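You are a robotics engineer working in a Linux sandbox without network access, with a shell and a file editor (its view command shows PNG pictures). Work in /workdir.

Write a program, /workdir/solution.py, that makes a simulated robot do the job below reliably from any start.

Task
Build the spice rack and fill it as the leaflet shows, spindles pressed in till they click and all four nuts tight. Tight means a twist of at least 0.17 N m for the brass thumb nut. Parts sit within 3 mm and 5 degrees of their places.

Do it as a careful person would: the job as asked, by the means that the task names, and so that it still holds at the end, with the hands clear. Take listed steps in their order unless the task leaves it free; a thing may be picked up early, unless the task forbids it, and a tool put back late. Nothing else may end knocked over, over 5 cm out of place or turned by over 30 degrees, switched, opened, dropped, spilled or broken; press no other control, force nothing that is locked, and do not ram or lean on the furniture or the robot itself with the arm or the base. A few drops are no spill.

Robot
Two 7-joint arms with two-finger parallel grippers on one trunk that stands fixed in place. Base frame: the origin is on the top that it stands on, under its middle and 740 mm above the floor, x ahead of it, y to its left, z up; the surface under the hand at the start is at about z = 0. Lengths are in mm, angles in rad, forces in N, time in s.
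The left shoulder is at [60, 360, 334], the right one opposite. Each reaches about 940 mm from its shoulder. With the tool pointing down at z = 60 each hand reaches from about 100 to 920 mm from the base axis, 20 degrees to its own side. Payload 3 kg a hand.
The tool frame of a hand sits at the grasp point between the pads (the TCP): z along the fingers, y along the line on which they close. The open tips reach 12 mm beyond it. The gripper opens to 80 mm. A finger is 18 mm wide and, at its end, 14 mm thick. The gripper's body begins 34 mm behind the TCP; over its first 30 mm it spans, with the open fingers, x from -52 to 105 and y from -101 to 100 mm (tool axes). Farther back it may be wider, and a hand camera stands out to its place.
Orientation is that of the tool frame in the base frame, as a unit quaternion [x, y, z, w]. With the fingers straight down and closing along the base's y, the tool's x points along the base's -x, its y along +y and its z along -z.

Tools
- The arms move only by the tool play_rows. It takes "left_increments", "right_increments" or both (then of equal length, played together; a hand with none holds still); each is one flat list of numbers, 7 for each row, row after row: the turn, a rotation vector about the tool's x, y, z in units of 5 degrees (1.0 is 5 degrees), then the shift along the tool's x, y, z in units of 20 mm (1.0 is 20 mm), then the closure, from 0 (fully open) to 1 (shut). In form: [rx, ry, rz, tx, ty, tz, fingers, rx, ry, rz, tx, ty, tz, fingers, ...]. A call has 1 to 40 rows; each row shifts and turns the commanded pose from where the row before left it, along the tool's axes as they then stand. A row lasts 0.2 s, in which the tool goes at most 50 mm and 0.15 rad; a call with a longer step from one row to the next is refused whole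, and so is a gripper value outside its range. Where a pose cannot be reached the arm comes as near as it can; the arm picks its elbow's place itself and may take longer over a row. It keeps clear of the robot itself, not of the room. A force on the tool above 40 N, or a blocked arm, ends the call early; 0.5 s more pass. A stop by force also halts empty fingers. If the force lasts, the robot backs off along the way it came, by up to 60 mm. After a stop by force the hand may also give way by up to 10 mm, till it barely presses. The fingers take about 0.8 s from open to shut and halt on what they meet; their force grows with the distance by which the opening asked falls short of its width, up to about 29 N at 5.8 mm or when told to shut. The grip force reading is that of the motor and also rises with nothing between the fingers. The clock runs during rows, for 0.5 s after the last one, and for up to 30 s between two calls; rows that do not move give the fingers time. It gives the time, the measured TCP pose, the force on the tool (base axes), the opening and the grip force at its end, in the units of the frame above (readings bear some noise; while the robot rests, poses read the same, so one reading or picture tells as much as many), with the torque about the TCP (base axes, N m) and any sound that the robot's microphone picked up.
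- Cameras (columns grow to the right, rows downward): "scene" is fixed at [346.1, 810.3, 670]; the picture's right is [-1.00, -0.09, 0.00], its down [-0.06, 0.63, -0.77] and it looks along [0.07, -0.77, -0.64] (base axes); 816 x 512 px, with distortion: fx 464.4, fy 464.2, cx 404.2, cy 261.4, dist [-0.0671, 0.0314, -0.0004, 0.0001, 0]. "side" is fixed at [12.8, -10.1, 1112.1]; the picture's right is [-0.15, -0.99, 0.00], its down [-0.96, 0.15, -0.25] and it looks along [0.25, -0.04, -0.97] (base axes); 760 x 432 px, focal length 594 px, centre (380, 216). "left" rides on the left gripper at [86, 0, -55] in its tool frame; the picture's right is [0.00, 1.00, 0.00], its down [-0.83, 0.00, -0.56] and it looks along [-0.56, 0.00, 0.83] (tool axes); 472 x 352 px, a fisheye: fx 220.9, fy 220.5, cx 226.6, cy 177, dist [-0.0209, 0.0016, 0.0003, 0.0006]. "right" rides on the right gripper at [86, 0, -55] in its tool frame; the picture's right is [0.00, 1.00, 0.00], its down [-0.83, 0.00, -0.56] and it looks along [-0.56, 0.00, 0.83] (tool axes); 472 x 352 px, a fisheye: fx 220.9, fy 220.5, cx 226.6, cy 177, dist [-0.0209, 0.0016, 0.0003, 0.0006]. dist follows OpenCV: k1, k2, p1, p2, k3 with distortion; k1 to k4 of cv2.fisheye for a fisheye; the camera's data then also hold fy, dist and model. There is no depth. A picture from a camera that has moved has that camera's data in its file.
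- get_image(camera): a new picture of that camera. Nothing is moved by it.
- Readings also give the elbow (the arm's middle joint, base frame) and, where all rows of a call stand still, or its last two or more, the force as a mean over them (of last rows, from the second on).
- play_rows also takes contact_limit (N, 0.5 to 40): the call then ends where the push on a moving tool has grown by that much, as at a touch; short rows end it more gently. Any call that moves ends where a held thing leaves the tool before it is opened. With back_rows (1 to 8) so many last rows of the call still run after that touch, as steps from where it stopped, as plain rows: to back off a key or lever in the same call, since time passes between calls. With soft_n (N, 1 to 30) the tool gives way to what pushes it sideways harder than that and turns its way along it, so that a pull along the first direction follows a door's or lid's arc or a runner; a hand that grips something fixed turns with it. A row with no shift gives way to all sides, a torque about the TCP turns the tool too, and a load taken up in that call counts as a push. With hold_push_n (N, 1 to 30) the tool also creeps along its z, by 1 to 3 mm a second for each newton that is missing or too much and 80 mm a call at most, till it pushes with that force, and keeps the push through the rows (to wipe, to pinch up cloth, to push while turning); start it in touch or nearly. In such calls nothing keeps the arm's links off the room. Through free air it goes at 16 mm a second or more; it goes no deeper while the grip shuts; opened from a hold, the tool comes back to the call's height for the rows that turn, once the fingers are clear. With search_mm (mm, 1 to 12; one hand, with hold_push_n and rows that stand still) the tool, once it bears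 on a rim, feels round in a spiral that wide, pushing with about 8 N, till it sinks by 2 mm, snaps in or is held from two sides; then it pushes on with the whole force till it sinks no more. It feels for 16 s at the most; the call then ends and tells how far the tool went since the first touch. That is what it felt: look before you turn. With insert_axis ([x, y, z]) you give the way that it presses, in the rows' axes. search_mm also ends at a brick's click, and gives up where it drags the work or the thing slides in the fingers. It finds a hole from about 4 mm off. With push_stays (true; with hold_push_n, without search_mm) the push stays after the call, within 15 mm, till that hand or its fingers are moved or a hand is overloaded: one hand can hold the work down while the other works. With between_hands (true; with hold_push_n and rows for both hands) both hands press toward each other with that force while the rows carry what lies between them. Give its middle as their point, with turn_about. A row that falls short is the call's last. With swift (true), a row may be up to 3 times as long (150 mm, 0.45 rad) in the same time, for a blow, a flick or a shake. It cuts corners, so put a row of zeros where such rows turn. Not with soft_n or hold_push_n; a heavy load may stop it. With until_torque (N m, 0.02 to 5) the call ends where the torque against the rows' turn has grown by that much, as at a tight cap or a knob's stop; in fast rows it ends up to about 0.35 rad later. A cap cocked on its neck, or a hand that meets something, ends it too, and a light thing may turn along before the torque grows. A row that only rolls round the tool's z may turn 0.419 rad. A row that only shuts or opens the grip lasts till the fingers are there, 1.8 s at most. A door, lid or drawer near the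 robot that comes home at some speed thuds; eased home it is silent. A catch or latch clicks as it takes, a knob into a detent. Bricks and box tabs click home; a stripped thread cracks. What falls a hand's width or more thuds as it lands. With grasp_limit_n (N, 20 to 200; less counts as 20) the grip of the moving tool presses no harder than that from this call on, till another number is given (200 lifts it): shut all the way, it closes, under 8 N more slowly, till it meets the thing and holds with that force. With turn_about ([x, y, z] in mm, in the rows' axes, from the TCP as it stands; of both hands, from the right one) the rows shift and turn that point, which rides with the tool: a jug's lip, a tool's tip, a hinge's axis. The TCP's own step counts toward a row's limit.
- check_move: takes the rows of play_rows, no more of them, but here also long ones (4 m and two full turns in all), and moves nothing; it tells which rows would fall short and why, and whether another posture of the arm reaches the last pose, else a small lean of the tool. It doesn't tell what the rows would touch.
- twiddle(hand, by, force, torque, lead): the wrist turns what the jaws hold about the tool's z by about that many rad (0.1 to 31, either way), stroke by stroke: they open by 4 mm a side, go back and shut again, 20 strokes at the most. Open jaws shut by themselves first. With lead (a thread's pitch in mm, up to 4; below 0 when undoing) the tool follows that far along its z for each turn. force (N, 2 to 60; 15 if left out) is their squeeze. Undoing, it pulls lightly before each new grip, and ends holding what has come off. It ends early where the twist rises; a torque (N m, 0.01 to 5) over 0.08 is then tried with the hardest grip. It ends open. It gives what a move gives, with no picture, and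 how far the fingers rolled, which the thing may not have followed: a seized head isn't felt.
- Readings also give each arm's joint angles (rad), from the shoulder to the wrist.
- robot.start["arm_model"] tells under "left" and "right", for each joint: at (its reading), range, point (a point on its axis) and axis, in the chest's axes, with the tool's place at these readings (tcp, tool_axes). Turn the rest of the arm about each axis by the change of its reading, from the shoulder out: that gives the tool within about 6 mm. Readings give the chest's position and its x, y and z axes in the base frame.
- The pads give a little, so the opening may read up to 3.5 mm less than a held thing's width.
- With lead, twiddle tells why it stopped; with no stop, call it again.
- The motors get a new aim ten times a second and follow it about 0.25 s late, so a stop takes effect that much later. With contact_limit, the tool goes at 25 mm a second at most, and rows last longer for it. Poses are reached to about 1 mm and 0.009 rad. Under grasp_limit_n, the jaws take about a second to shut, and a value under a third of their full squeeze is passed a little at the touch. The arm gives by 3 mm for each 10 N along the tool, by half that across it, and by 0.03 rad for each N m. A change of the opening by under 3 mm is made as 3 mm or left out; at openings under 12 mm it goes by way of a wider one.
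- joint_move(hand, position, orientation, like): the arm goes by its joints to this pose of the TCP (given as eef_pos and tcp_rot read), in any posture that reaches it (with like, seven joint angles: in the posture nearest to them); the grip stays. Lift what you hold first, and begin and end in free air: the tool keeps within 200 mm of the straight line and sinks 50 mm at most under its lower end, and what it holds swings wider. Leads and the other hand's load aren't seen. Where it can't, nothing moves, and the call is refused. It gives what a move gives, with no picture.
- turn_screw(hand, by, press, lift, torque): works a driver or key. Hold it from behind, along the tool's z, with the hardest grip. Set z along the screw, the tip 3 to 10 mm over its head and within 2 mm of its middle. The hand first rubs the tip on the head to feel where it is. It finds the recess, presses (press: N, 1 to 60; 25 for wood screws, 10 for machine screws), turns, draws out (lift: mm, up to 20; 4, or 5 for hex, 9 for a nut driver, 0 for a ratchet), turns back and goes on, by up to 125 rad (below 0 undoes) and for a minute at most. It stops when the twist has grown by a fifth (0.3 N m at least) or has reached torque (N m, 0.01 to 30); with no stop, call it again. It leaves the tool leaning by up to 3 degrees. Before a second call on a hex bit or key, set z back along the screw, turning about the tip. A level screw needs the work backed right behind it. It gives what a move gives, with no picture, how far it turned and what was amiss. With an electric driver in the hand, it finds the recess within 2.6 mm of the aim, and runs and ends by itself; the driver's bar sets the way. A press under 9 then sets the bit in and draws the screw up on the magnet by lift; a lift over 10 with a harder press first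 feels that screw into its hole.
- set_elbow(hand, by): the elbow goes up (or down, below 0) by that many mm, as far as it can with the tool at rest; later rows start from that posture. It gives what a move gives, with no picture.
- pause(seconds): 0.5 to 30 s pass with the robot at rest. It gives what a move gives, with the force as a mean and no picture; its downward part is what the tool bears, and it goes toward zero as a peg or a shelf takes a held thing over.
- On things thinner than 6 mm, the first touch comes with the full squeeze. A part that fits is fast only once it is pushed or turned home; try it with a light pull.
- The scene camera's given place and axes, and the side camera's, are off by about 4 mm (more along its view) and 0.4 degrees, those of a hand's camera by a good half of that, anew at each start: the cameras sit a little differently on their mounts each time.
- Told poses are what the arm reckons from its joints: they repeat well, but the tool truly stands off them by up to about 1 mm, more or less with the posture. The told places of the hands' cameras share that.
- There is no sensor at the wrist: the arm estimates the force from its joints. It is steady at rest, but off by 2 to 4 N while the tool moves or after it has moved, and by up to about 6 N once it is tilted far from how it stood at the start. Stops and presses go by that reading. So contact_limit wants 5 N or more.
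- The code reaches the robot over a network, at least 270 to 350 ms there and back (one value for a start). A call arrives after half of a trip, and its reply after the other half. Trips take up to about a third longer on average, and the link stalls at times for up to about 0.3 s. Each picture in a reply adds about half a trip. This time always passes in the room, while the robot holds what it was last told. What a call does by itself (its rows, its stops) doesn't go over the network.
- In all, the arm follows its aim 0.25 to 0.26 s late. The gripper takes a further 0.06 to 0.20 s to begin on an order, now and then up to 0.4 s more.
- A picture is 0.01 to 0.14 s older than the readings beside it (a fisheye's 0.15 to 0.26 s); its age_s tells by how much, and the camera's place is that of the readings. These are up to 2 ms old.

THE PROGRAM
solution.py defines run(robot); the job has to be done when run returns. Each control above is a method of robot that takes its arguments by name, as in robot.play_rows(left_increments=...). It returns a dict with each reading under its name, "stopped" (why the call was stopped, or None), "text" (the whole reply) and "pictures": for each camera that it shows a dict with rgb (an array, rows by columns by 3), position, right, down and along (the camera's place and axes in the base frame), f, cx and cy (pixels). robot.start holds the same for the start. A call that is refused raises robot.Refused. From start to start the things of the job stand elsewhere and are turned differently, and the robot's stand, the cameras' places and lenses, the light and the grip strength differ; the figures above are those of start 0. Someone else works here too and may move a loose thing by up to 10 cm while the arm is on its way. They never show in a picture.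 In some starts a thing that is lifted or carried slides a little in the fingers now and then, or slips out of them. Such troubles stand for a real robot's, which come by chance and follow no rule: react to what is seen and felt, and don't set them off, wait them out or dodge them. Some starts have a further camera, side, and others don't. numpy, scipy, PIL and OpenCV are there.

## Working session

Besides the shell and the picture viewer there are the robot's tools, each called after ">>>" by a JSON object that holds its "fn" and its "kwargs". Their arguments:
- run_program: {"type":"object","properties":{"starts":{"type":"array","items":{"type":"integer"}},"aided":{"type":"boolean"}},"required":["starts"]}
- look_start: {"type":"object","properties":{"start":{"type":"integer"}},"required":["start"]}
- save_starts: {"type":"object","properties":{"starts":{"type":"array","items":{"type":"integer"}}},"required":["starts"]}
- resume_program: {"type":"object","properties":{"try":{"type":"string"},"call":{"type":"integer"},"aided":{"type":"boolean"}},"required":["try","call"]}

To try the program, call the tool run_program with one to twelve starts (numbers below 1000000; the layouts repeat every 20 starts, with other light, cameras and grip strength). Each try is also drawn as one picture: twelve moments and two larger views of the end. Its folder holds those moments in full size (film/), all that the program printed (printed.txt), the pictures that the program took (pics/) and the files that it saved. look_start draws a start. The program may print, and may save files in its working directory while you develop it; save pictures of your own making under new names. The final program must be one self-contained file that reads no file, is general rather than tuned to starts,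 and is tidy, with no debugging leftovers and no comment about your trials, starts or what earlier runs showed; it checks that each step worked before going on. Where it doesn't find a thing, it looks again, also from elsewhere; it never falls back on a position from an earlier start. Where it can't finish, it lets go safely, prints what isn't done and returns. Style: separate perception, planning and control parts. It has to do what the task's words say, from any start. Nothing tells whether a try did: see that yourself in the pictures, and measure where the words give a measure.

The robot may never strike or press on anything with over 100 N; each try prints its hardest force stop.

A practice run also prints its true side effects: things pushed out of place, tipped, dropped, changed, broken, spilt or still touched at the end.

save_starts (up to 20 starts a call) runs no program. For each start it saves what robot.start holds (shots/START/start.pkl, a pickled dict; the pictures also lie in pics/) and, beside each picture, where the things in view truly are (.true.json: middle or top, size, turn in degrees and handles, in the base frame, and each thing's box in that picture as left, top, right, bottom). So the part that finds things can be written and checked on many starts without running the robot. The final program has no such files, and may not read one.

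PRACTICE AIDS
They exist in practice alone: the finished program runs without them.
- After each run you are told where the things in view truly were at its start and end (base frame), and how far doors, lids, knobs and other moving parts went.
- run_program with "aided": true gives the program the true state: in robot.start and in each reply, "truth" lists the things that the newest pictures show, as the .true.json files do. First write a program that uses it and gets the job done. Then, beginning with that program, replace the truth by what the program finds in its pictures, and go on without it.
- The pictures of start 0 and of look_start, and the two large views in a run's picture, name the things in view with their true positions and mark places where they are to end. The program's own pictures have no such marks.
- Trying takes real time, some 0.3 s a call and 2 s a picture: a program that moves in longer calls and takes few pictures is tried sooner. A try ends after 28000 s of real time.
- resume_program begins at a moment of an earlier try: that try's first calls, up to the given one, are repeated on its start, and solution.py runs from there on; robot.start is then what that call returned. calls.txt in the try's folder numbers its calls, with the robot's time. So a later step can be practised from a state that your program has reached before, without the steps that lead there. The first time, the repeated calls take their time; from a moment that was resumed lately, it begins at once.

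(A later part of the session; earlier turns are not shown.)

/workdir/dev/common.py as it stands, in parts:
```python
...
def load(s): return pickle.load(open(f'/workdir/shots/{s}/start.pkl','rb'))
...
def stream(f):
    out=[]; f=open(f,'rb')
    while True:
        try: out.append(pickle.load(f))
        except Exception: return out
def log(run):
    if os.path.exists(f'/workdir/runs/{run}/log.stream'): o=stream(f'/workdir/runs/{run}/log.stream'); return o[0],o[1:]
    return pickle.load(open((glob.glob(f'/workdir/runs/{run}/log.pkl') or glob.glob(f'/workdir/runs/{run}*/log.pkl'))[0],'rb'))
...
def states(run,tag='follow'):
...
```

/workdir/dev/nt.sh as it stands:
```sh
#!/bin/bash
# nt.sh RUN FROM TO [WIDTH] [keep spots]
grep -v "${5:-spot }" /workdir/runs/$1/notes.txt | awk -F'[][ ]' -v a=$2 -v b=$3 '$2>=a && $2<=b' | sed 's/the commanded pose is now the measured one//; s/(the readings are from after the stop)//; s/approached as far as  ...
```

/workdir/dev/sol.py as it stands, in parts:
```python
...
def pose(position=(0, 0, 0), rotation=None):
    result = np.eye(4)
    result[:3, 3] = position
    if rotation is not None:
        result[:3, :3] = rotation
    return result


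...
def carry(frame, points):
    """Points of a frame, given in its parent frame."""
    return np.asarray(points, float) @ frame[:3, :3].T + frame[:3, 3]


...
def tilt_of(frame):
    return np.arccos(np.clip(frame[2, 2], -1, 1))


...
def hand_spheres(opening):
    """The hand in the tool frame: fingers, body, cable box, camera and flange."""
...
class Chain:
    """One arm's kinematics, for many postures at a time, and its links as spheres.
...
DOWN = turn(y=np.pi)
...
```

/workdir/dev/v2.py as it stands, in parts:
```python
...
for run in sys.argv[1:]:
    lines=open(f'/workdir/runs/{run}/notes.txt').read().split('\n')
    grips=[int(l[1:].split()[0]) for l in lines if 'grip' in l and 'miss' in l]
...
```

View /workdir/dev/o.png

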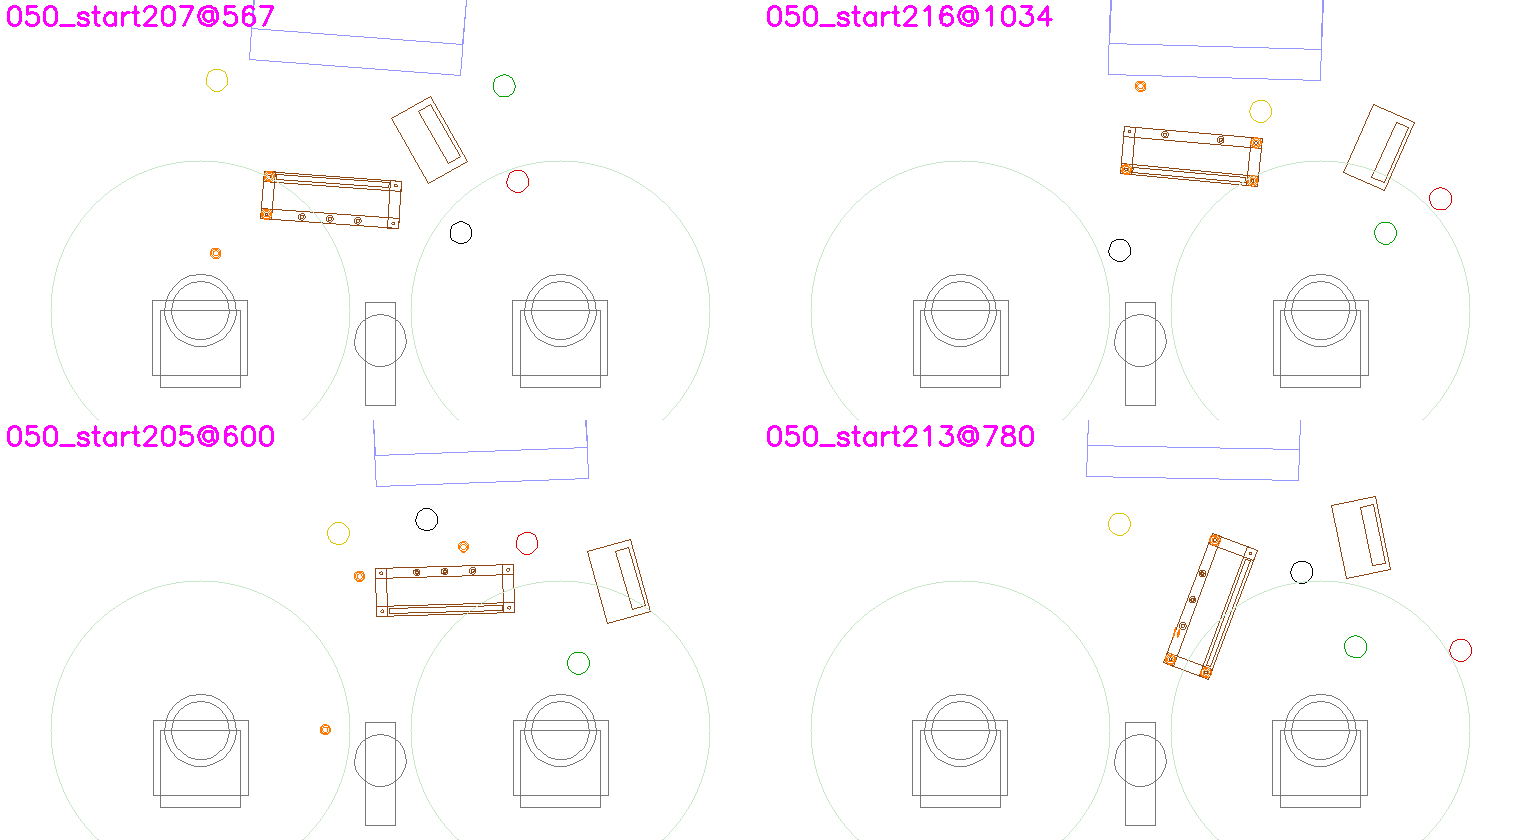

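```bash
cd /workdir; dev/nt.sh 050_start207 0 130 160 | grep -v "load z\|down \[" | head -60; cd dev; python3 - <<'E'
from common import *
import sol
for r in stream('/workdir/runs/050_start207/states.stream'):
    if r[1]!='load' and r[0] in range(0,620):
        n=[np.round(x[1][:3,3]).astype(int).tolist() for x in r[4] if x[0]=='nut' and x[2] is None and not x[3]]
        s=[np.round(x[1][:2,3]).astype(int).tolist() for x in r[4] if x[0]=='shelf']
        k=(str(n),str(s))
        if k!=globals().get('last'): print(r[0],n,s)
        last=k
E
```

```text
[31 48s] leaflet 0.78 ('red', 'yellow', 'green', 'black')
[43 75s] calibrated [-0.2 1.4 -0.4 -0.5 0.4 0.3 -0.2] 0.91
[56 102s] calibrated [ 1.8 2.2 -2. -0.1 -0.1 0. 0. ] 0.87
[56 102s] groove -0.72 holes [-0. 0.65]
[56 102s] hardship inf
[56 102s] site [280. 100.] -93 0.0 0.0
[56 102s] shelf by right cost 0.0 stance 0 tilt 0.0>0.0 x 0 to [280. 100.]
[69 148s] grip 12.8 miss [0.4 0.1 0.4]
[82 173s] nut by right cost 1.2 stance 0 tilt 0.2>0.2 x 0 to [460. 60.]
[86 182s] nut pose 0 tilt 0.0 0.14
[89 192s] grip 0.0
[89 192s] SETBACK the jaws did not close on the nut
[91 196s] nut by right cost 1.8 stance 0 tilt 0.2>0.2 x 0 to [460. 60.]
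[100 221s] areas [(0, 0, 725), (1, 74, 639), (2, -73, 637), (3, -89, 641)]
[100 221s] nut pose 0 tilt 0.0 0.66
[100 221s] SETBACK the way down is not as planned
[100 221s] back board by right cost 0.1 stance 0 tilt 0.0>0.0 x -28
[106 248s] board [-0.2 0.1 -0. ] 1.00
[109 257s] grip 8.6 miss [ 0.3 -0. -0.3]
[122 281s] spindle by right cost 0.1 stance 0 tilt 0.0>0.0 x 0
31 [] [[266, 141]]
56 [] [[270, 143]]
56 [[322, 426, 0], [173, 240, 0], [381, 106, 0], [306, 339, 0]] [[269, 144]]
77 [[322, 426, 0], [173, 239, 0], [383, 107, 0], [306, 339, 0]] []
86 [[322, 426, 0], [173, 239, 0], [383, 106, 0], [306, 339, 0]] [[280, 100]]
100 [[322, 426, 0], [174, 239, 0], [383, 106, 0], [306, 339, 0]] [[280, 99]]
106 [[322, 426, 0], [174, 329, 0], [383, 106, 0], [306, 339, 0]] [[279, 99]]
128 [[322, 426, 0], [174, 329, 0], [383, 106, 0], [306, 339, 0]] [[280, 99]]
161 [[322, 426, 0], [174, 329, 0], [383, 106, 0], [306, 339, 0]] [[281, 99]]
172 [[322, 426, 0], [174, 329, 0], [383, 106, 0], [306, 339, 0]] [[281, 98]]
183 [[322, 426, 0], [174, 329, 0], [383, 106, 0], [306, 339, 0]] [[281, 100]]
197 [[322, 426, 0], [174, 329, 0], [383, 106, 0], [306, 339, 0]] [[281, 99]]
209 [[322, 426, 0], [174, 329, 0], [383, 106, 0], [306, 339, 0]] [[282, 99]]
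262 [[322, 426, 0], [174, 329, 0], [382, 107, 0], [307, 340, 0]] [[282, 99]]
290 [[322, 426, 0], [174, 329, 0], [382, 107, 0], [306, 341, 0]] [[282, 99]]
328 [[322, 426, 0], [174, 329, 0], [382, 107, 0], [306, 341, 0]] [[281, 100]]
338 [[322, 426, 0], [174, 329, 0], [382, 106, 0], [306, 341, 0]] [[281, 100]]
353 [[322, 426, 0], [174, 329, 0], [382, 106, 0], [306, 341, 0]] [[282, 99]]
375 [[322, 426, 0], [174, 329, 0], [382, 107, 0], [306, 341, 0]] [[282, 100]]
406 [[322, 426, 0], [174, 329, 0], [382, 107, 0], [306, 341, 0]] [[283, 100]]
417 [[323, 426, 0], [174, 330, 0], [382, 107, 0]] [[283, 100]]
437 [[323, 426, 0], [174, 330, 0], [382, 107, 0]] [[284, 100]]
480 [[323, 426, 0], [174, 330, 0], [420, 79, 0]] [[283, 98]]
500 [[323, 426, 0], [174, 330, 0]] [[283, 98]]
519 [[323, 426, 0], [174, 330, 0]] [[281, 99]]
530 [[174, 330, 0]] [[281, 99]]
544 [[174, 330, 0], [440, 100, 0]] [[281, 99]]
555 [[174, 330, 0]] [[281, 99]]
579 [[174, 330, 0]] [[281, 98]]
608 [[173, 330, 0]] [[285, 98]]
```

```bash
cd /workdir/dev; cat gaps.py; OMP_NUM_THREADS=1 python3 gaps.py 050_start207@571 050_start207@573 050_start207@578 050_start207@580 050_start207@584 050_start207@589 050_start207@594 050_start207@599; cat ../src/d_kinematics.py
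```

```text
from common import *
import sol,sys
from sol import *
def arms_at(run,c):
    st,it=log(run); rd=dict(st)
    class R: start=st
    A={h:sol.Arm(R,h,rd) for h in('left','right')}; A['left'].other=A['right']; A['right'].other=A['left']
    for n,k,r in it[:c]:
        if not isinstance(r,str): rd.update(r)
    n,k,r=it[c-1]
    return A[k.get('hand') or ('left' if 'left_increments' in k else 'right')],it
def parts(arm,q=None):
    ch=arm.chain; q=arm.posture if q is None else q; S=ch.filled(q,hand_spheres(arm.opening)); L=np.append(ch.links,[6]*(len(S)-len(ch.links))); out=[]
    for nm,sl,m in [('stand%d'%i,s,L>=2) for i,s in enumerate(ch.stand)]+[('pole%d'%i,s,L>=1) for i,s in enumerate(POLE)]+[('ostand%d'%i,s,L>=2) for i,s in enumerate(arm.other.chain.stand)]:
        d=np.where(m,sl.distance(S[:,:3])-S[:,3],999); out.append((d.min(),nm,L[d.argmin()],np.round(S[d.argmin()])))
    for nm,O,m in (('inner',S[L<=1],L>=4),('other',arm.other.body(),L>=0)):
        d=np.where(m,(np.linalg.norm(S[:,None,:3]-O[:,:3],axis=-1)-O[:,3]).min(1)-S[:,3],999); out.append((d.min(),nm,L[d.argmin()],np.round(S[d.argmin()])))
    return ' | '.join('%s %.0f L%d %s'%(n,g,l,p) for g,n,l,p in sorted(out,key=lambda o:o[0])[:3])
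if __name__=='__main__':
  for a in sys.argv[1:]:
    run,c=a.split('@'); arm,it=arms_at(run,int(c))
    print(a,arm.name,np.round(arm.tool[:3,3]),np.round(arm.posture,2),'\n    ',parts(arm))
050_start207@571 left [194. 330.  96.] [-0.77 -0.    0.75  2.94  0.22  1.12  0.05] 
     stand0 42 L6 [181. 354.  95.   7.] | stand1 49 L6 [185. 329. 203.  22.] | inner 70 L6 [185. 329. 203.  22.]
050_start207@573 left [185. 325.  68.] [-0.77  0.17  0.7   2.94  0.12  0.99  0.11] 
     stand0 35 L6 [173. 349.  66.   7.] | stand1 43 L6 [178. 326. 175.  22.] | stand3 91 L6 [173. 349.  66.   7.]
050_start207@578 left [184. 330.  57.] [ 0.84  0.28 -0.74  2.9   0.49  1.07 -0.19] 
     stand0 33 L6 [172. 355.  56.   7.] | stand1 42 L6 [179. 330. 164.  22.] | inner 54 L4 [268. 416. 313.  42.]
050_start207@580 left [184. 330.  57.] [ 0.84  0.28 -0.74  2.9   0.49  1.07 -0.19] 
     stand0 33 L6 [172. 354.  56.   7.] | stand1 43 L6 [179. 330. 165.  22.] | inner 55 L4 [268. 416. 313.  42.]
050_start207@584 left [185. 338.  62.] [-1.78  1.06  1.16  2.84 -0.89  1.42  0.92] 
     stand0 33 L6 [172. 362.  62.   7.] | stand1 41 L6 [179. 337. 170.  22.] | stand3 89 L6 [172. 362.  62.   7.]
050_start207@589 left [184. 336.  57.] [-1.64  0.85  1.13  2.86 -0.76  1.25  0.8 ] 
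     stand0 33 L6 [172. 360.  57.   7.] | stand1 42 L6 [179. 335. 165.  22.] | stand3 87 L6 [172. 360.  57.   7.]
050_start207@594 left [185. 340.  57.] [ 1.7  -0.5  -2.06  2.92 -0.44  1.03  0.54] 
     stand0 31 L6 [177. 337. 164.  22.] | stand1 39 L6 [177. 337. 164.  22.] | inner 79 L4 [288. 414. 242.  54.]
050_start207@599 left [185. 334.  62.] [-1.26  0.36  1.03  2.93 -0.23  1.    0.39] 
     stand0 33 L6 [172. 358.  62.   7.] | stand1 41 L6 [178. 331. 170.  22.] | inner 77 L4 [291. 393. 251.  54.]


# ======================================================================================================
# Planning: the arms' kinematics and bodies
# ======================================================================================================

WRIST_SWINGS = np.radians([0, 180, *np.outer([-1, 1], [4, 9, 16, 24, 34, 45, 58, 72, 90, 110, 130, 155]).ravel()])


def angle_about(axis, first, second):
    return np.arctan2((np.cross(first, second) * axis).sum(-1), (first * second).sum(-1))


def joint_angles(axes, tool):
    """The angle at each joint, from the axis before it to the one after it."""
    axes = np.broadcast_arrays(np.array([1.0, 0, 0]), *axes, tool[..., :3, 0])
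    return np.stack([angle_about(axes[i], axes[i - 1], axes[i + 1]) for i in range(1, 8)], -1)


def row_of(start, end, count, radius):
    return [(*p, radius) for p in np.linspace(start, end, count)]


def hand_spheres(opening):
    """The hand in the tool frame: fingers, body, cable box, camera and flange."""
    spheres = []
    for side in (-1, 1):
        y = side * (opening / 2 + 7)
        spheres += row_of((-3, y, 5), (-3, y, -11), 3, 7) + row_of((3, y, 5), (3, y, -11), 3, 7)
        spheres += [(0, y + side * 9, -25, 11)]
        spheres += row_of((side * 11, -91, -44), (side * 11, 91, -44), 15, 10.5)
        spheres += row_of((-40, side * 5, -52), (-40, side * 5, -66), 2, 14)
        spheres += [(0, side * 62, -122, 26)]
    spheres += row_of((0, -74, -76), (0, 74, -76), 7, 30)
    spheres += [(91, 0, -58, 22), (65, 0, -76, 10), (45, 0, -85, 10), (0, 0, -130, 46), (0, 0, -165, 46)]
    return np.array(spheres, float)


class Chain:
    """One arm's kinematics, for many postures at a time, and its links as spheres.

    Plans shun the `failed` postures, and may cut their margins to the robot's own body by the `leeway`.
    """

    def __init__(self, model, chest):
        self.zero = np.array(model['at'], float)
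        self.low, self.high = np.array(model['range'], float).T
        self.points = np.array(model['point'], float) + chest
        self.axes = unit(np.array(model['axis'], float))
        axes = Rotation.from_matrix(np.array(model['tool_axes'], float).T).as_matrix()
        self.tool = pose(np.array(model['tcp'], float) + chest, axes)
        self.shoulder, self.failed, self.leeway = self.points[0], [], 0.0
        self.sense, self.roll_sense = self.axes[0, 2], np.sign(self.axes[6] @ self.tool[:3, 2])
        self.cross = np.array([np.cross(np.eye(3), a) for a in self.axes])
        self.links, self.body = self._link_spheres()
        self._wrist_and_elbow()
        x, y, height = self.shoulder
        self.stand = [cylinder(72, (0, 140), x=x, y=y), cylinder(58, (140, height), x=x, y=y),
                      box((x - 154, x), (y - 80, y + 80), (0, 110)), box((x - 130, x + 20), (y - 95, y + 95), (0, 35))]

    def _link_spheres(self):
        p, a = self.points, self.axes
        along = self.tool[:3, 2]
        forearm = unit(np.sign(a[4] @ (p[4] - p[3])) * a[4])
        upper = unit(p[2] - p[1])
        parts = [(0, row_of(p[1] - 72 * a[1], p[1] + 72 * a[1], 3, 60)),
                 (1, row_of(p[1] + 90 * upper, p[1] + 250 * upper, 4, 60)),
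                 (2, row_of(p[3] - 58 * a[3], p[3] + 58 * a[3], 3, 58)),
                 (3, row_of(p[4] - 310 * forearm, p[4] - 215 * forearm, 3, 60)),
                 (4, row_of(p[4] - 160 * forearm + 62 * a[5], p[4] - 55 * forearm + 85 * a[5], 3, 42)
                  + row_of(p[4], p[4] + 76 * a[5], 2, 54)),
                 (5, row_of(self.tool[:3, 3] - 205 * along, self.tool[:3, 3] - 250 * along, 2, 50))]
        return (np.concatenate([[link] * len(s) for link, s in parts]), np.concatenate([s for _, s in parts]))

    def motions(self, postures):
        """For each posture, how each link has moved from the model's posture."""
        angles = (postures - self.zero)[:, :, None, None]
        steps = np.zeros(postures.shape + (4, 4))
        rotations = np.eye(3) + np.sin(angles) * self.cross + (1 - np.cos(angles)) * (self.cross @ self.cross)
        steps[..., :3, :3] = rotations
        steps[..., :3, 3] = self.points - np.einsum('njab,jb->nja', rotations, self.points)
        steps[..., 3, 3] = 1
        for joint in range(1, 7):
            steps[:, joint] = steps[:, joint - 1] @ steps[:, joint]
        return steps

    def forward(self, postures):
        return self.motions(np.atleast_2d(postures))[:, 6] @ self.tool

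    def spheres(self, postures, hand):
        """Centres of the links' spheres and of the hand's, for each posture."""
        motions = self.motions(np.atleast_2d(postures))
        frames = motions[:, self.links]
        links = np.einsum('nsab,sb->nsa', frames[..., :3, :3], self.body[:, :3]) + frames[..., :3, 3]
        tools = motions[:, 6] @ self.tool
        return links, carry_each(tools, hand[:, :3])

    def filled(self, posture, hand):
        """The spheres (x, y, z, radius) of the links and of the hand in one posture."""
        return np.column_stack([np.concatenate(self.spheres(posture, hand), 1)[0], [*self.body[:, 3], *hand[:, 3]]])

    def solve(self, goals, seeds, rounds=30):
        """Postures near the seeds that put the tool at the goals, and which of them do."""
        postures = np.array(seeds, float)
        for _ in range(rounds + 1):
            motions = self.motions(postures)
            tools = motions[:, 6] @ self.tool
            miss = np.hstack([(goals[:, :3, 3] - tools[:, :3, 3]) / 300,
                              rotation_vector(goals[:, :3, :3] @ tools[:, :3, :3].transpose(0, 2, 1))])
            reached = np.abs(miss).max(1) < 1e-3
            if reached.all():
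                break
            axes = np.einsum('njab,jb->nja', motions[..., :3, :3], self.axes)
            points = np.einsum('njab,jb->nja', motions[..., :3, :3], self.points) + motions[..., :3, 3]
            columns = np.concatenate([np.cross(axes, tools[:, None, :3, 3] - points) / 300, axes], 2)
            gram = columns.transpose(0, 2, 1) @ columns + 2e-3 * np.eye(6)
            step = (columns @ np.linalg.solve(gram, miss[..., None]))[..., 0]
            step /= np.maximum(np.abs(step).max(1, keepdims=True) / 0.45, 1)
            postures = np.clip(postures + step, self.low + 0.04, self.high - 0.04)
        return postures, reached

    def _wrist_and_elbow(self):
        """The wrist's place in the tool frame, and a table of the arm's triangle over the elbow's angle."""
        p, a = self.points, self.axes
        wrist = p[4] + (p[5] - p[4]) @ a[4] * a[4]
        x, y, z = carry(inverse(self.tool), wrist)
        self.wrist_out, self.wrist_back = np.hypot(x, y), -z
        self.wrist_sense = np.sign(a[5] @ np.cross(self.tool[:3, 2], wrist - self.tool[:3, 3]))
        bends = Rotation.from_rotvec((self.zero[3] - np.linspace(3.1, 0.55, 80))[:, None] * a[3])
        spans = bends.apply(self.shoulder - p[3]) + p[3] - wrist
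        self.triangle = (np.linalg.norm(spans, axis=1), angle_about(a[3], unit(spans), a[4]),
                         angle_about(a[3], unit(spans), bends.apply(a[2])))

    def postures_for(self, goals):
        """Closed-form postures for each goal, with the wrist set all round the tool; NaN where there is none."""
        along = goals[:, None, :3, 2]
        flange = goals[:, None, :3, 3] - self.wrist_back * along
        side = unit(np.cross(along, self.shoulder - flange))
        out = np.cos(WRIST_SWINGS)[:, None] * np.cross(side, along) + np.sin(WRIST_SWINGS)[:, None] * side
        sixth = self.wrist_sense * np.cross(along, out)
        span = self.shoulder - flange - self.wrist_out * out
        lengths, *angles = self.triangle
        length = np.linalg.norm(span, axis=-1, keepdims=True)
        fore, upper = (np.interp(length, lengths, np.unwrap(angle), np.nan, np.nan) for angle in angles)
        span = unit(span)
        across = np.cross(sixth, span)
        cosine = np.cos(fore) / (np.linalg.norm(across, axis=-1, keepdims=True) + 1e-9)
        sine = np.sqrt(np.where(np.abs(cosine) < 1, 1 - cosine ** 2, np.nan))
        found = []
        for branch in (1, -1):
            fifth = cosine * np.cross(unit(across), sixth) + branch * sine * unit(across)
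            fourth = unit(np.cross(span, fifth)) * np.sign(np.sin(fore))
            third = np.cos(upper) * span + np.sin(upper) * np.cross(fourth, span)
            for flip in (1, -1):
                second = flip * unit(np.cross(self.axes[0], third))
                seventh = along * self.roll_sense
                found.append(joint_angles([self.axes[0], second, third, fourth, fifth, sixth, seventh], goals[:, None]))
        postures = np.concatenate(found, 1) + self.zero - joint_angles(self.axes, self.tool)
        middle = (self.low + self.high) / 2
        return (postures - middle + np.pi) % (2 * np.pi) - np.pi + middle

    def slack(self, postures):
        return np.minimum(postures - self.low, self.high - postures)
```

```bash
cd /workdir/dev; ls ../runs | wc -l; du -sh ../runs; grep -l "meet the robot's body" ../runs/*/notes.txt | wc -l; grep -h -o "the arm would[^;]*;" ../runs/*/notes.txt | sort | uniq -c; grep -c "meet the robot's body" ../runs/*/notes.txt | grep -v ":0" | sed 's/..\/runs\///; s/\/notes.txt//' | tr '\n' ' '; ls ../runs/050_start207; head -c 1500 ../runs/050_start207/calls.txt
```

```text
228
19G	../runs
15
     19 the arm would meet the other arm;
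     52 the arm would meet the robot's body;
022_start27:2 022_start28:7 022_start30:1 022_start32:1 025_start19:9 027_start47:2 027_start51:5 027_start52:4 032_start100:3 034_start132:5 036_start152:1 039_start171:2 045_start172:1 049_start180:2 050_start207:7 calls.txt
film
film.png
log.stream
notes.txt
pics
printed.txt
solution.py
states.stream
1 1.1 s play_rows
2 2.9 s play_rows
3 5.2 s joint_move
4 7.1 s joint_move
5 8.5 s joint_move
6 8.9 s get_image
7 10.9 s joint_move
8 12.6 s joint_move
9 14.9 s joint_move
10 16.8 s joint_move
11 19.4 s joint_move
12 19.8 s get_image
13 22.5 s joint_move
14 22.8 s get_image
15 25.2 s joint_move
16 25.6 s get_image
17 28.2 s joint_move
18 28.6 s get_image
19 30.5 s joint_move
20 32.2 s joint_move
21 34.1 s joint_move
22 36.0 s joint_move
23 36.4 s get_image
24 38.6 s joint_move
25 39.0 s get_image
26 42.0 s joint_move
27 42.3 s get_image
28 44.6 s joint_move
29 45.0 s get_image
30 48.2 s joint_move
31 48.5 s get_image
32 53.8 s joint_move
33 56.4 s joint_move
34 59.0 s joint_move
35 61.3 s joint_move
36 63.7 s joint_move
37 64.1 s get_image
38 67.3 s joint_move
39 67.7 s get_image
40 71.0 s joint_move
41 71.3 s get_image
42 74.6 s joint_move
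43 74.9 s get_image
44 78.1 s joint_move
45 80.6 s joint_move
46 82.6 s joint_move
47 85.6 s joint_move
48 88.0 s joint_move
49 91.0 s joint_move
50 91.4 s get_image
51 94.6 s joint_move
52 95.0 s get_image
53 98.2 s joint_move
54 98.6 s get_image
55 101.8 s joint_move
56 102.2 s get_image
57 120.4 s joint_move
58 122.7 s joint_move
59 125.7 s joint_move
60 127.1 s play_rows
61 129.3 s joint_move
62 132.1 s joint_move
63 134.3 s joint_move
64 134.7 s get_image
65 138.8 s joint_move
66 139.1 s get_image
67 141.0 s play_rows
68 146.2 s play_rows
69 147.6 s play_rows
70 149.3 s play_rows
71 151.3 s play_rows
72 153.8 s joint_move
73 155.7 s jo
```

```bash
cd /workdir/dev; df -h /workdir | tail -1; cat > cache.py <<'E'
from common import *
import sys,os
out={}
if os.path.exists('poses.pkl'): out=pickle.load(open('poses.pkl','rb'))
for d in sorted(glob.glob('/workdir/runs/0[2-9]*_start*')):
    run=os.path.basename(d)
    if run in out or not (os.path.exists(d+'/log.stream') or os.path.exists(d+'/log.pkl')): continue
    try: st,it=log(run)
    except Exception as e: continue
    if 'arm_model' not in st: continue
    rows=[]
    for i,(n,k,r) in enumerate(it):
        if n=='get_image': continue
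        h=k.get('hand') or ('left' if 'left_increments' in k else 'right')
        if isinstance(r,str): rows.append((i+1,n,h,None,k,r)); continue
        rows.append((i+1,n,h,{q:r[q] for q in r if q.split('_')[0] in('left','right')},None,r['text'][:400] if 'out of reach' in r['text'] else ''))
    out[run]=({k:v for k,v in st.items() if k not in('pictures','truth')},rows)
pickle.dump(out,open('poses.pkl','wb')); print(len(out))
E
time python3 cache.py
```

```text
/dev/vda        252G   21G   61G  26% /
194
real	0m35.598s
user	0m27.187s
sys	0m5.282s
```

```bash
cd /workdir/dev; cat > g3.py <<'E'
from common import *
import sol
from sol import *
P=pickle.load(open('poses.pkl','rb'))
rows=[]
for run,(st,R) in P.items():
    ch={h:Chain(st['arm_model'][h],np.array(st['chest position'],float)) for h in('left','right')}
    for c,n,h,rd,k,txt in R:
        if rd is None or f'{h}_eef_pos' not in rd: continue
        T=pose(np.array(rd[f'{h}_eef_pos']),Rotation.from_quat(rd[f'{h}_tcp_rot']).as_matrix())
        for b in('left','right'):
            ax=ch[b].shoulder[:2]
            r=np.hypot(*(T[:2,3]-ax))
            hit="robot's body" in txt
            if r<150 or hit and r<260:
                H=hand_spheres(rd[f'{h}_opening']); C=carry(T,H[:,:3]); rr=np.hypot(*(C[:,:2]-ax).T)-H[:,3]
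                kind=np.select([H[:,2]>-30,H[:,0]>40,H[:,0]<-30,H[:,2]<-100],[0,1,2,4],3)
                s=[(int(rr[kind==j].min()),int(C[kind==j][rr[kind==j].argmin(),2])) for j in range(5)]
                rows.append((r,run,c,h,b,hit,T[2,3],tilt_of(DOWN@T),s,rd[f'{h}_joint angles'][3],np.degrees(np.arctan2(*(T[:2,3]-ax)[::-1]))))
rows.sort(key=lambda x:x[0])
print('r z tilt finger camera box body flange')
seen=set()
for r,run,c,h,b,hit,z,t,s,j4,az in rows:
    k=(run,h,hit,round(r/3),round(z/25))
    if k in seen or (not hit and r>140): continue
    seen.add(k); print('HIT' if hit else '   ',run[:3]+run[9:],c,h[0]+b[0],'r%.0f az%.0f z%.0f t%.2f'%(r,az,z,t),*['%d@%d'%x for x in s],'j4 %.2f'%j4)
E
python3 g3.py
```

```text
r z tilt finger camera box body flange
    03094 448 ll r109 az64 z805 t0.37 48@818 83@870 84@876 -9@859 -8@905 j4 1.43
    02746 567 ll r115 az29 z41 t1.00 103@40 92@148 166@35 135@73 178@111 j4 2.88
    02746 565 ll r115 az29 z21 t1.00 105@20 92@128 166@15 135@54 178@91 j4 2.85
    042159 7 ll r115 az41 z21 t1.00 103@20 93@129 166@15 135@54 178@91 j4 2.85
    046186 394 ll r115 az29 z41 t1.00 103@40 92@148 166@35 135@73 178@111 j4 2.88
    042159 6 ll r115 az41 z57 t1.00 104@56 93@164 166@51 136@89 178@126 j4 2.89
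    042159 9 ll r116 az41 z41 t1.00 102@40 93@148 166@35 136@73 178@111 j4 2.88
    02746 562 ll r116 az30 z57 t0.99 105@57 92@165 166@52 135@90 178@128 j4 2.90
    046186 392 ll r116 az29 z21 t1.00 105@20 93@128 167@15 136@53 178@91 j4 2.85
    03099 408 ll r116 az40 z57 t1.00 103@57 93@165 166@51 135@90 178@127 j4 2.90
    03099 411 ll r116 az40 z21 t1.00 103@20 93@129 166@15 136@54 178@91 j4 2.85
    045179 712 ll r116 az41 z57 t1.00 104@56 93@165 167@51 136@90 179@127 j4 2.90
    039166 398 ll r116 az29 z57 t1.00 105@56 93@164 167@51 136@90 179@127 j4 2.89
    045179 714 ll r116 az41 z21 t1.00 103@20 93@128 167@15 136@53 179@91 j4 2.85
    039166 400 ll r116 az29 z21 t1.00 104@20 93@129 167@15 136@54 179@91 j4 2.85
    046186 391 ll r116 az29 z57 t1.00 105@56 93@165 167@51 136@90 179@127 j4 2.90
    036146 544 ll r116 az30 z57 t1.00 106@56 93@165 167@51 136@90 179@127 j4 2.90
    050206 698 ll r116 az29 z41 t1.00 104@41 93@149 167@35 136@74 179@111 j4 2.88
    030106 548 ll r116 az29 z21 t1.00 106@20 94@129 167@15 137@54 179@91 j4 2.85
    050206 697 ll r116 az29 z21 t1.00 104@21 94@129 167@15 137@54 179@91 j4 2.85
    030106 550 ll r117 az29 z41 t1.00 104@40 94@148 168@35 137@73 180@110 j4 2.87
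    02519 472 ll r117 az41 z57 t1.00 104@57 94@165 167@51 136@90 179@127 j4 2.89
    035139 521 ll r117 az41 z57 t1.00 103@56 93@164 167@51 136@90 179@127 j4 2.90
    034126 391 ll r117 az29 z41 t1.00 105@41 94@149 168@35 137@74 180@111 j4 2.87
    034126 390 ll r117 az29 z21 t1.00 105@20 94@128 168@15 137@53 180@91 j4 2.85
    035139 519 ll r117 az41 z21 t1.00 104@20 94@128 168@15 137@54 179@91 j4 2.85
    036146 547 ll r117 az29 z21 t1.00 106@20 94@128 168@15 137@53 180@91 j4 2.85
    034126 393 ll r117 az29 z134 t1.00 105@133 94@241 168@128 137@166 180@203 j4 2.94
    02519 476 ll r117 az41 z21 t1.00 104@21 94@129 168@15 137@54 180@91 j4 2.85
    02519 479 ll r118 az41 z135 t1.00 104@134 95@242 168@129 137@167 180@205 j4 2.94
    050207 589 ll r126 az-11 z57 t0.95 104@56 99@165 172@54 133@91 181@132 j4 2.86
    050207 599 ll r128 az-12 z62 t0.94 105@61 99@169 173@60 132@97 180@139 j4 2.93
    050207 581 ll r129 az-13 z124 t0.95 106@123 101@231 173@121 132@158 181@199 j4 2.96
    050207 573 ll r130 az-16 z68 t0.94 106@66 100@175 173@65 130@100 180@144 j4 2.94
    02752 564 ll r131 az-82 z16 t0.90 117@14 98@122 182@16 147@51 186@96 j4 2.85
    02752 562 ll r131 az-82 z124 t0.90 117@122 98@230 182@124 147@159 186@204 j4 2.96
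    045172 381 ll r131 az-82 z36 t0.90 117@35 98@143 182@36 147@71 186@116 j4 2.90
    036151 785 rl r131 az2 z124 t0.48 121@121 200@178 105@189 131@168 145@239 j4 1.18
    036152 418 ll r132 az-82 z124 t0.90 118@123 98@231 182@124 147@159 187@204 j4 2.96
    034132 415 ll r132 az-82 z123 t0.90 117@121 98@230 182@123 147@158 187@203 j4 2.95
    045172 378 ll r132 az-82 z124 t0.90 118@123 98@231 182@125 148@159 187@204 j4 2.96
    034132 414 ll r132 az-82 z36 t0.90 118@34 98@143 182@36 148@71 187@116 j4 2.86
    032100 549 lr r132 az14 z138 t0.16 122@136 177@217 84@194 111@216 102@266 j4 1.36
    050212 457 ll r132 az-82 z16 t0.90 118@15 98@123 183@16 148@51 187@96 j4 2.87
    050212 455 ll r132 az-82 z124 t0.90 119@123 99@231 183@124 148@159 188@204 j4 2.95
    036152 416 ll r132 az-82 z16 t0.90 118@15 99@123 183@17 148@51 187@96 j4 2.87
    034122 396 rl r133 az2 z125 t0.48 109@121 194@179 106@189 112@168 140@239 j4 1.51
    035142 434 rl r133 az1 z16 t0.48 109@13 194@71 106@80 113@60 140@131 j4 1.43
    034122 401 rl r133 az2 z36 t0.48 113@33 194@90 107@101 113@80 141@151 j4 1.45
    035142 431 rl r134 az2 z125 t0.48 109@121 194@179 107@189 112@169 140@240 j4 1.50
    035142 436 rl r134 az2 z37 t0.48 114@34 195@91 107@101 114@81 141@152 j4 1.45
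    045182 431 rl r134 az2 z125 t0.48 110@121 195@179 107@189 113@168 141@239 j4 1.51
    02982 380 rl r134 az1 z124 t0.48 110@121 195@179 107@188 114@168 141@239 j4 1.52
    039162 403 rl r134 az2 z124 t0.48 110@120 195@178 107@188 114@168 141@239 j4 1.51
    050211 641 lr r134 az10 z193 t0.48 113@189 198@247 107@257 122@236 144@308 j4 1.18
    036151 787 rl r134 az2 z125 t0.48 123@121 203@179 108@189 134@168 148@239 j4 1.17
    036151 789 rl r134 az3 z17 t0.48 122@13 203@71 108@81 134@61 148@132 j4 1.08
    039162 406 rl r134 az2 z17 t0.48 111@13 196@71 108@81 114@60 142@131 j4 1.43
    02871 889 lr r135 az10 z192 t0.48 111@189 198@247 107@256 122@236 144@307 j4 1.17
    045182 436 rl r135 az2 z36 t0.48 115@33 196@90 108@100 114@80 142@151 j4 1.45
    02991 511 lr r135 az10 z192 t0.48 111@189 199@247 108@257 122@236 144@307 j4 1.18
    02982 385 rl r135 az1 z36 t0.48 115@32 196@90 108@100 114@79 142@151 j4 1.46
    02871 643 rl r135 az1 z124 t0.48 124@121 203@179 109@188 134@168 148@239 j4 1.20
    046191 534 lr r135 az10 z105 t0.48 113@101 199@159 108@169 122@149 144@220 j4 1.20
    02871 894 lr r135 az9 z106 t0.48 114@102 199@160 108@170 123@149 145@220 j4 1.18
    02752 557 ll r135 az-81 z125 t0.90 107@142 172@161 166@161 101@223 165@250 j4 2.95
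    039171 449 rl r135 az2 z124 t0.48 117@121 202@178 108@189 129@168 147@239 j4 1.37
    050212 450 ll r135 az-82 z124 t0.90 107@141 171@160 166@160 100@222 165@249 j4 2.95
    039171 545 lr r135 az11 z193 t0.48 111@189 199@247 108@257 121@236 144@308 j4 1.20
    02991 516 lr r135 az10 z105 t0.48 113@101 199@159 108@169 122@149 145@220 j4 1.20
    034131 410 rl r135 az2 z17 t0.48 124@13 204@71 109@81 135@60 149@131 j4 1.08
    050211 640 lr r135 az10 z106 t0.48 113@102 199@160 108@170 122@149 145@220 j4 1.20
    046191 535 lr r135 az10 z193 t0.48 113@189 199@247 108@257 122@237 144@308 j4 1.18
    036152 409 ll r135 az-80 z125 t0.90 107@142 172@162 166@161 101@223 165@249 j4 2.95
    050211 546 rl r135 az2 z36 t0.48 123@33 204@91 109@101 135@80 149@151 j4 1.12
    02991 514 lr r135 az9 z85 t0.48 112@82 199@139 108@150 123@129 145@200 j4 1.19
    034132 400 ll r135 az-81 z126 t0.90 107@143 173@161 166@161 101@224 165@249 j4 2.95
    046191 533 lr r135 az10 z85 t0.48 114@82 199@140 108@149 122@129 144@200 j4 1.19
    050211 547 rl r135 az2 z124 t0.48 123@120 204@178 109@188 135@167 149@239 j4 1.19
    046191 434 rl r135 az1 z124 t0.48 125@121 204@178 109@188 135@168 149@239 j4 1.19
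    050211 639 lr r135 az10 z86 t0.48 114@82 199@140 108@150 123@129 145@201 j4 1.19
    02751 883 lr r135 az11 z193 t0.48 111@189 199@247 108@257 122@236 145@308 j4 1.19
    036151 793 rl r135 az3 z165 t0.48 123@162 204@219 109@229 135@209 149@280 j4 1.17
    02871 892 lr r135 az9 z85 t0.48 112@82 200@139 108@149 123@129 145@200 j4 1.17
    039171 452 rl r135 az1 z17 t0.48 118@13 202@71 109@81 130@60 148@131 j4 1.29
    02991 417 rl r135 az1 z124 t0.48 125@121 204@178 109@188 135@168 149@239 j4 1.19
    034131 517 lr r135 az9 z85 t0.48 112@82 200@139 108@149 123@129 145@200 j4 1.18
    046191 437 rl r136 az2 z17 t0.48 125@13 204@71 110@81 135@60 149@131 j4 1.09
    034131 514 lr r136 az10 z193 t0.48 112@189 199@247 109@257 123@236 145@308 j4 1.18
    034131 409 rl r136 az2 z124 t0.48 125@121 204@178 110@188 135@168 149@239 j4 1.18
    02751 888 lr r136 az10 z105 t0.48 114@101 200@159 108@169 123@148 145@220 j4 1.20
    036151 891 lr r136 az10 z105 t0.48 114@102 200@159 109@169 123@149 146@220 j4 1.19
    02543 798 lr r136 az90 z193 t0.48 129@190 204@248 110@257 135@237 149@308 j4 2.39
    034131 519 lr r136 az10 z105 t0.48 115@101 200@159 109@169 124@149 146@220 j4 1.19
    034123 653 lr r136 az91 z105 t0.48 112@101 198@159 109@169 117@149 144@220 j4 2.34
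    036151 888 lr r136 az9 z193 t0.48 113@189 200@247 109@257 124@237 146@308 j4 1.17
    045172 373 ll r136 az-81 z125 t0.90 108@142 172@160 167@160 102@223 166@249 j4 2.94
    02751 886 lr r136 az10 z85 t0.48 113@82 200@140 109@149 124@129 146@200 j4 1.19
    036151 889 lr r136 az10 z85 t0.48 113@82 200@139 109@149 124@129 146@200 j4 1.18
    02543 799 lr r136 az90 z107 t0.48 129@103 205@161 110@171 136@150 149@222 j4 2.34
    034123 650 lr r136 az90 z193 t0.48 110@189 198@247 110@257 118@236 145@307 j4 2.37
    039171 550 lr r136 az10 z106 t0.48 115@102 200@160 109@170 124@149 146@220 j4 1.19
    034123 651 lr r137 az90 z85 t0.48 110@81 198@139 110@149 118@128 145@199 j4 2.33
    039171 548 lr r137 az9 z86 t0.48 113@82 201@140 110@150 124@129 146@201 j4 1.18
    036151 892 lr r137 az10 z193 t0.48 115@190 201@247 110@257 124@237 146@308 j4 1.17
    02543 807 lr r137 az90 z193 t0.48 110@190 198@247 110@257 118@237 144@308 j4 2.37
    02871 645 rl r137 az1 z124 t0.48 126@120 205@178 111@188 136@167 150@239 j4 1.19
    02871 646 rl r137 az1 z17 t0.48 126@13 205@71 111@81 136@60 150@132 j4 1.10
    02543 808 lr r137 az90 z86 t0.48 110@82 198@140 110@150 118@129 145@200 j4 2.33
    046183 480 lr r137 az90 z192 t0.48 130@189 206@246 111@257 136@236 151@307 j4 2.39
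    036143 674 lr r137 az90 z193 t0.48 130@189 206@247 111@257 137@237 151@308 j4 2.39
    02543 810 lr r137 az90 z105 t0.48 113@101 199@159 110@169 118@148 145@219 j4 2.34
    036143 677 lr r137 az90 z104 t0.48 127@101 206@158 111@169 137@148 151@219 j4 2.33
    039171 551 lr r137 az9 z193 t0.48 115@190 201@247 110@257 124@237 147@308 j4 1.17
    02751 680 ll r137 az3 z41 t1.00 114@40 115@148 174@35 123@73 181@106 j4 2.86
    050207 575 ll r137 az-13 z122 t0.92 114@121 107@229 181@121 138@157 187@200 j4 2.95
    02751 682 ll r137 az3 z134 t1.00 114@133 114@241 174@128 123@166 181@199 j4 2.94
    050207 574 ll r137 az-12 z96 t0.92 114@95 107@203 181@95 139@131 187@174 j4 2.94
    031100 577 lr r137 az11 z149 t0.16 126@146 182@227 90@205 115@226 108@277 j4 1.35
    046183 492 lr r137 az90 z86 t0.48 111@82 199@140 111@150 119@129 146@200 j4 2.33
    036143 676 lr r137 az90 z85 t0.48 128@81 206@139 112@149 137@128 151@200 j4 2.32
    02751 679 ll r137 az3 z21 t1.00 114@20 115@128 175@15 123@53 181@86 j4 2.83
    034123 638 lr r138 az91 z194 t0.48 130@190 206@248 112@258 137@237 151@308 j4 2.39
    034123 641 lr r138 az90 z92 t0.48 131@88 206@146 112@156 137@135 152@206 j4 2.33
    034123 642 lr r138 az90 z121 t0.48 130@117 206@175 112@185 137@165 152@236 j4 2.35
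    02991 420 rl r138 az2 z16 t0.48 127@13 207@70 112@80 138@60 152@131 j4 1.09
    046183 494 lr r138 az90 z105 t0.48 114@101 200@159 111@169 120@148 146@219 j4 2.35
    030103 534 lr r138 az90 z105 t0.48 129@101 207@159 112@169 138@148 152@220 j4 2.33
    02991 423 rl r138 az2 z124 t0.48 126@120 207@178 112@188 138@167 152@239 j4 1.18
    049180 12 lr r138 az20 z124 t0.36 129@120 200@187 105@186 133@168 138@245 j4 1.70
    030103 533 lr r139 az90 z85 t0.48 129@82 207@139 113@149 138@129 152@200 j4 2.32
    046183 483 lr r139 az90 z117 t0.48 131@114 207@171 113@181 138@161 153@232 j4 2.36
    030103 535 lr r139 az90 z193 t0.48 129@189 207@247 113@257 138@236 152@307 j4 2.39
    050205 1132 lr r139 az-15 z193 t0.48 112@190 201@248 112@257 120@237 146@308 j4 1.14
    039165 486 lr r139 az-15 z193 t0.48 113@190 201@247 113@257 121@237 147@308 j4 1.13
    050205 1134 lr r140 az-14 z193 t0.48 113@189 202@247 112@257 122@237 148@308 j4 1.15
    046185 643 lr r140 az-15 z192 t0.48 113@189 201@247 113@257 121@236 147@307 j4 1.13
    035145 450 lr r140 az-14 z193 t0.48 113@189 202@247 113@257 122@237 148@308 j4 1.15
    02985 522 lr r140 az-14 z193 t0.48 114@189 202@247 113@257 122@236 148@307 j4 1.15
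    050205 1135 lr r140 az-14 z85 t0.48 114@81 202@139 113@149 122@128 148@200 j4 1.14
```

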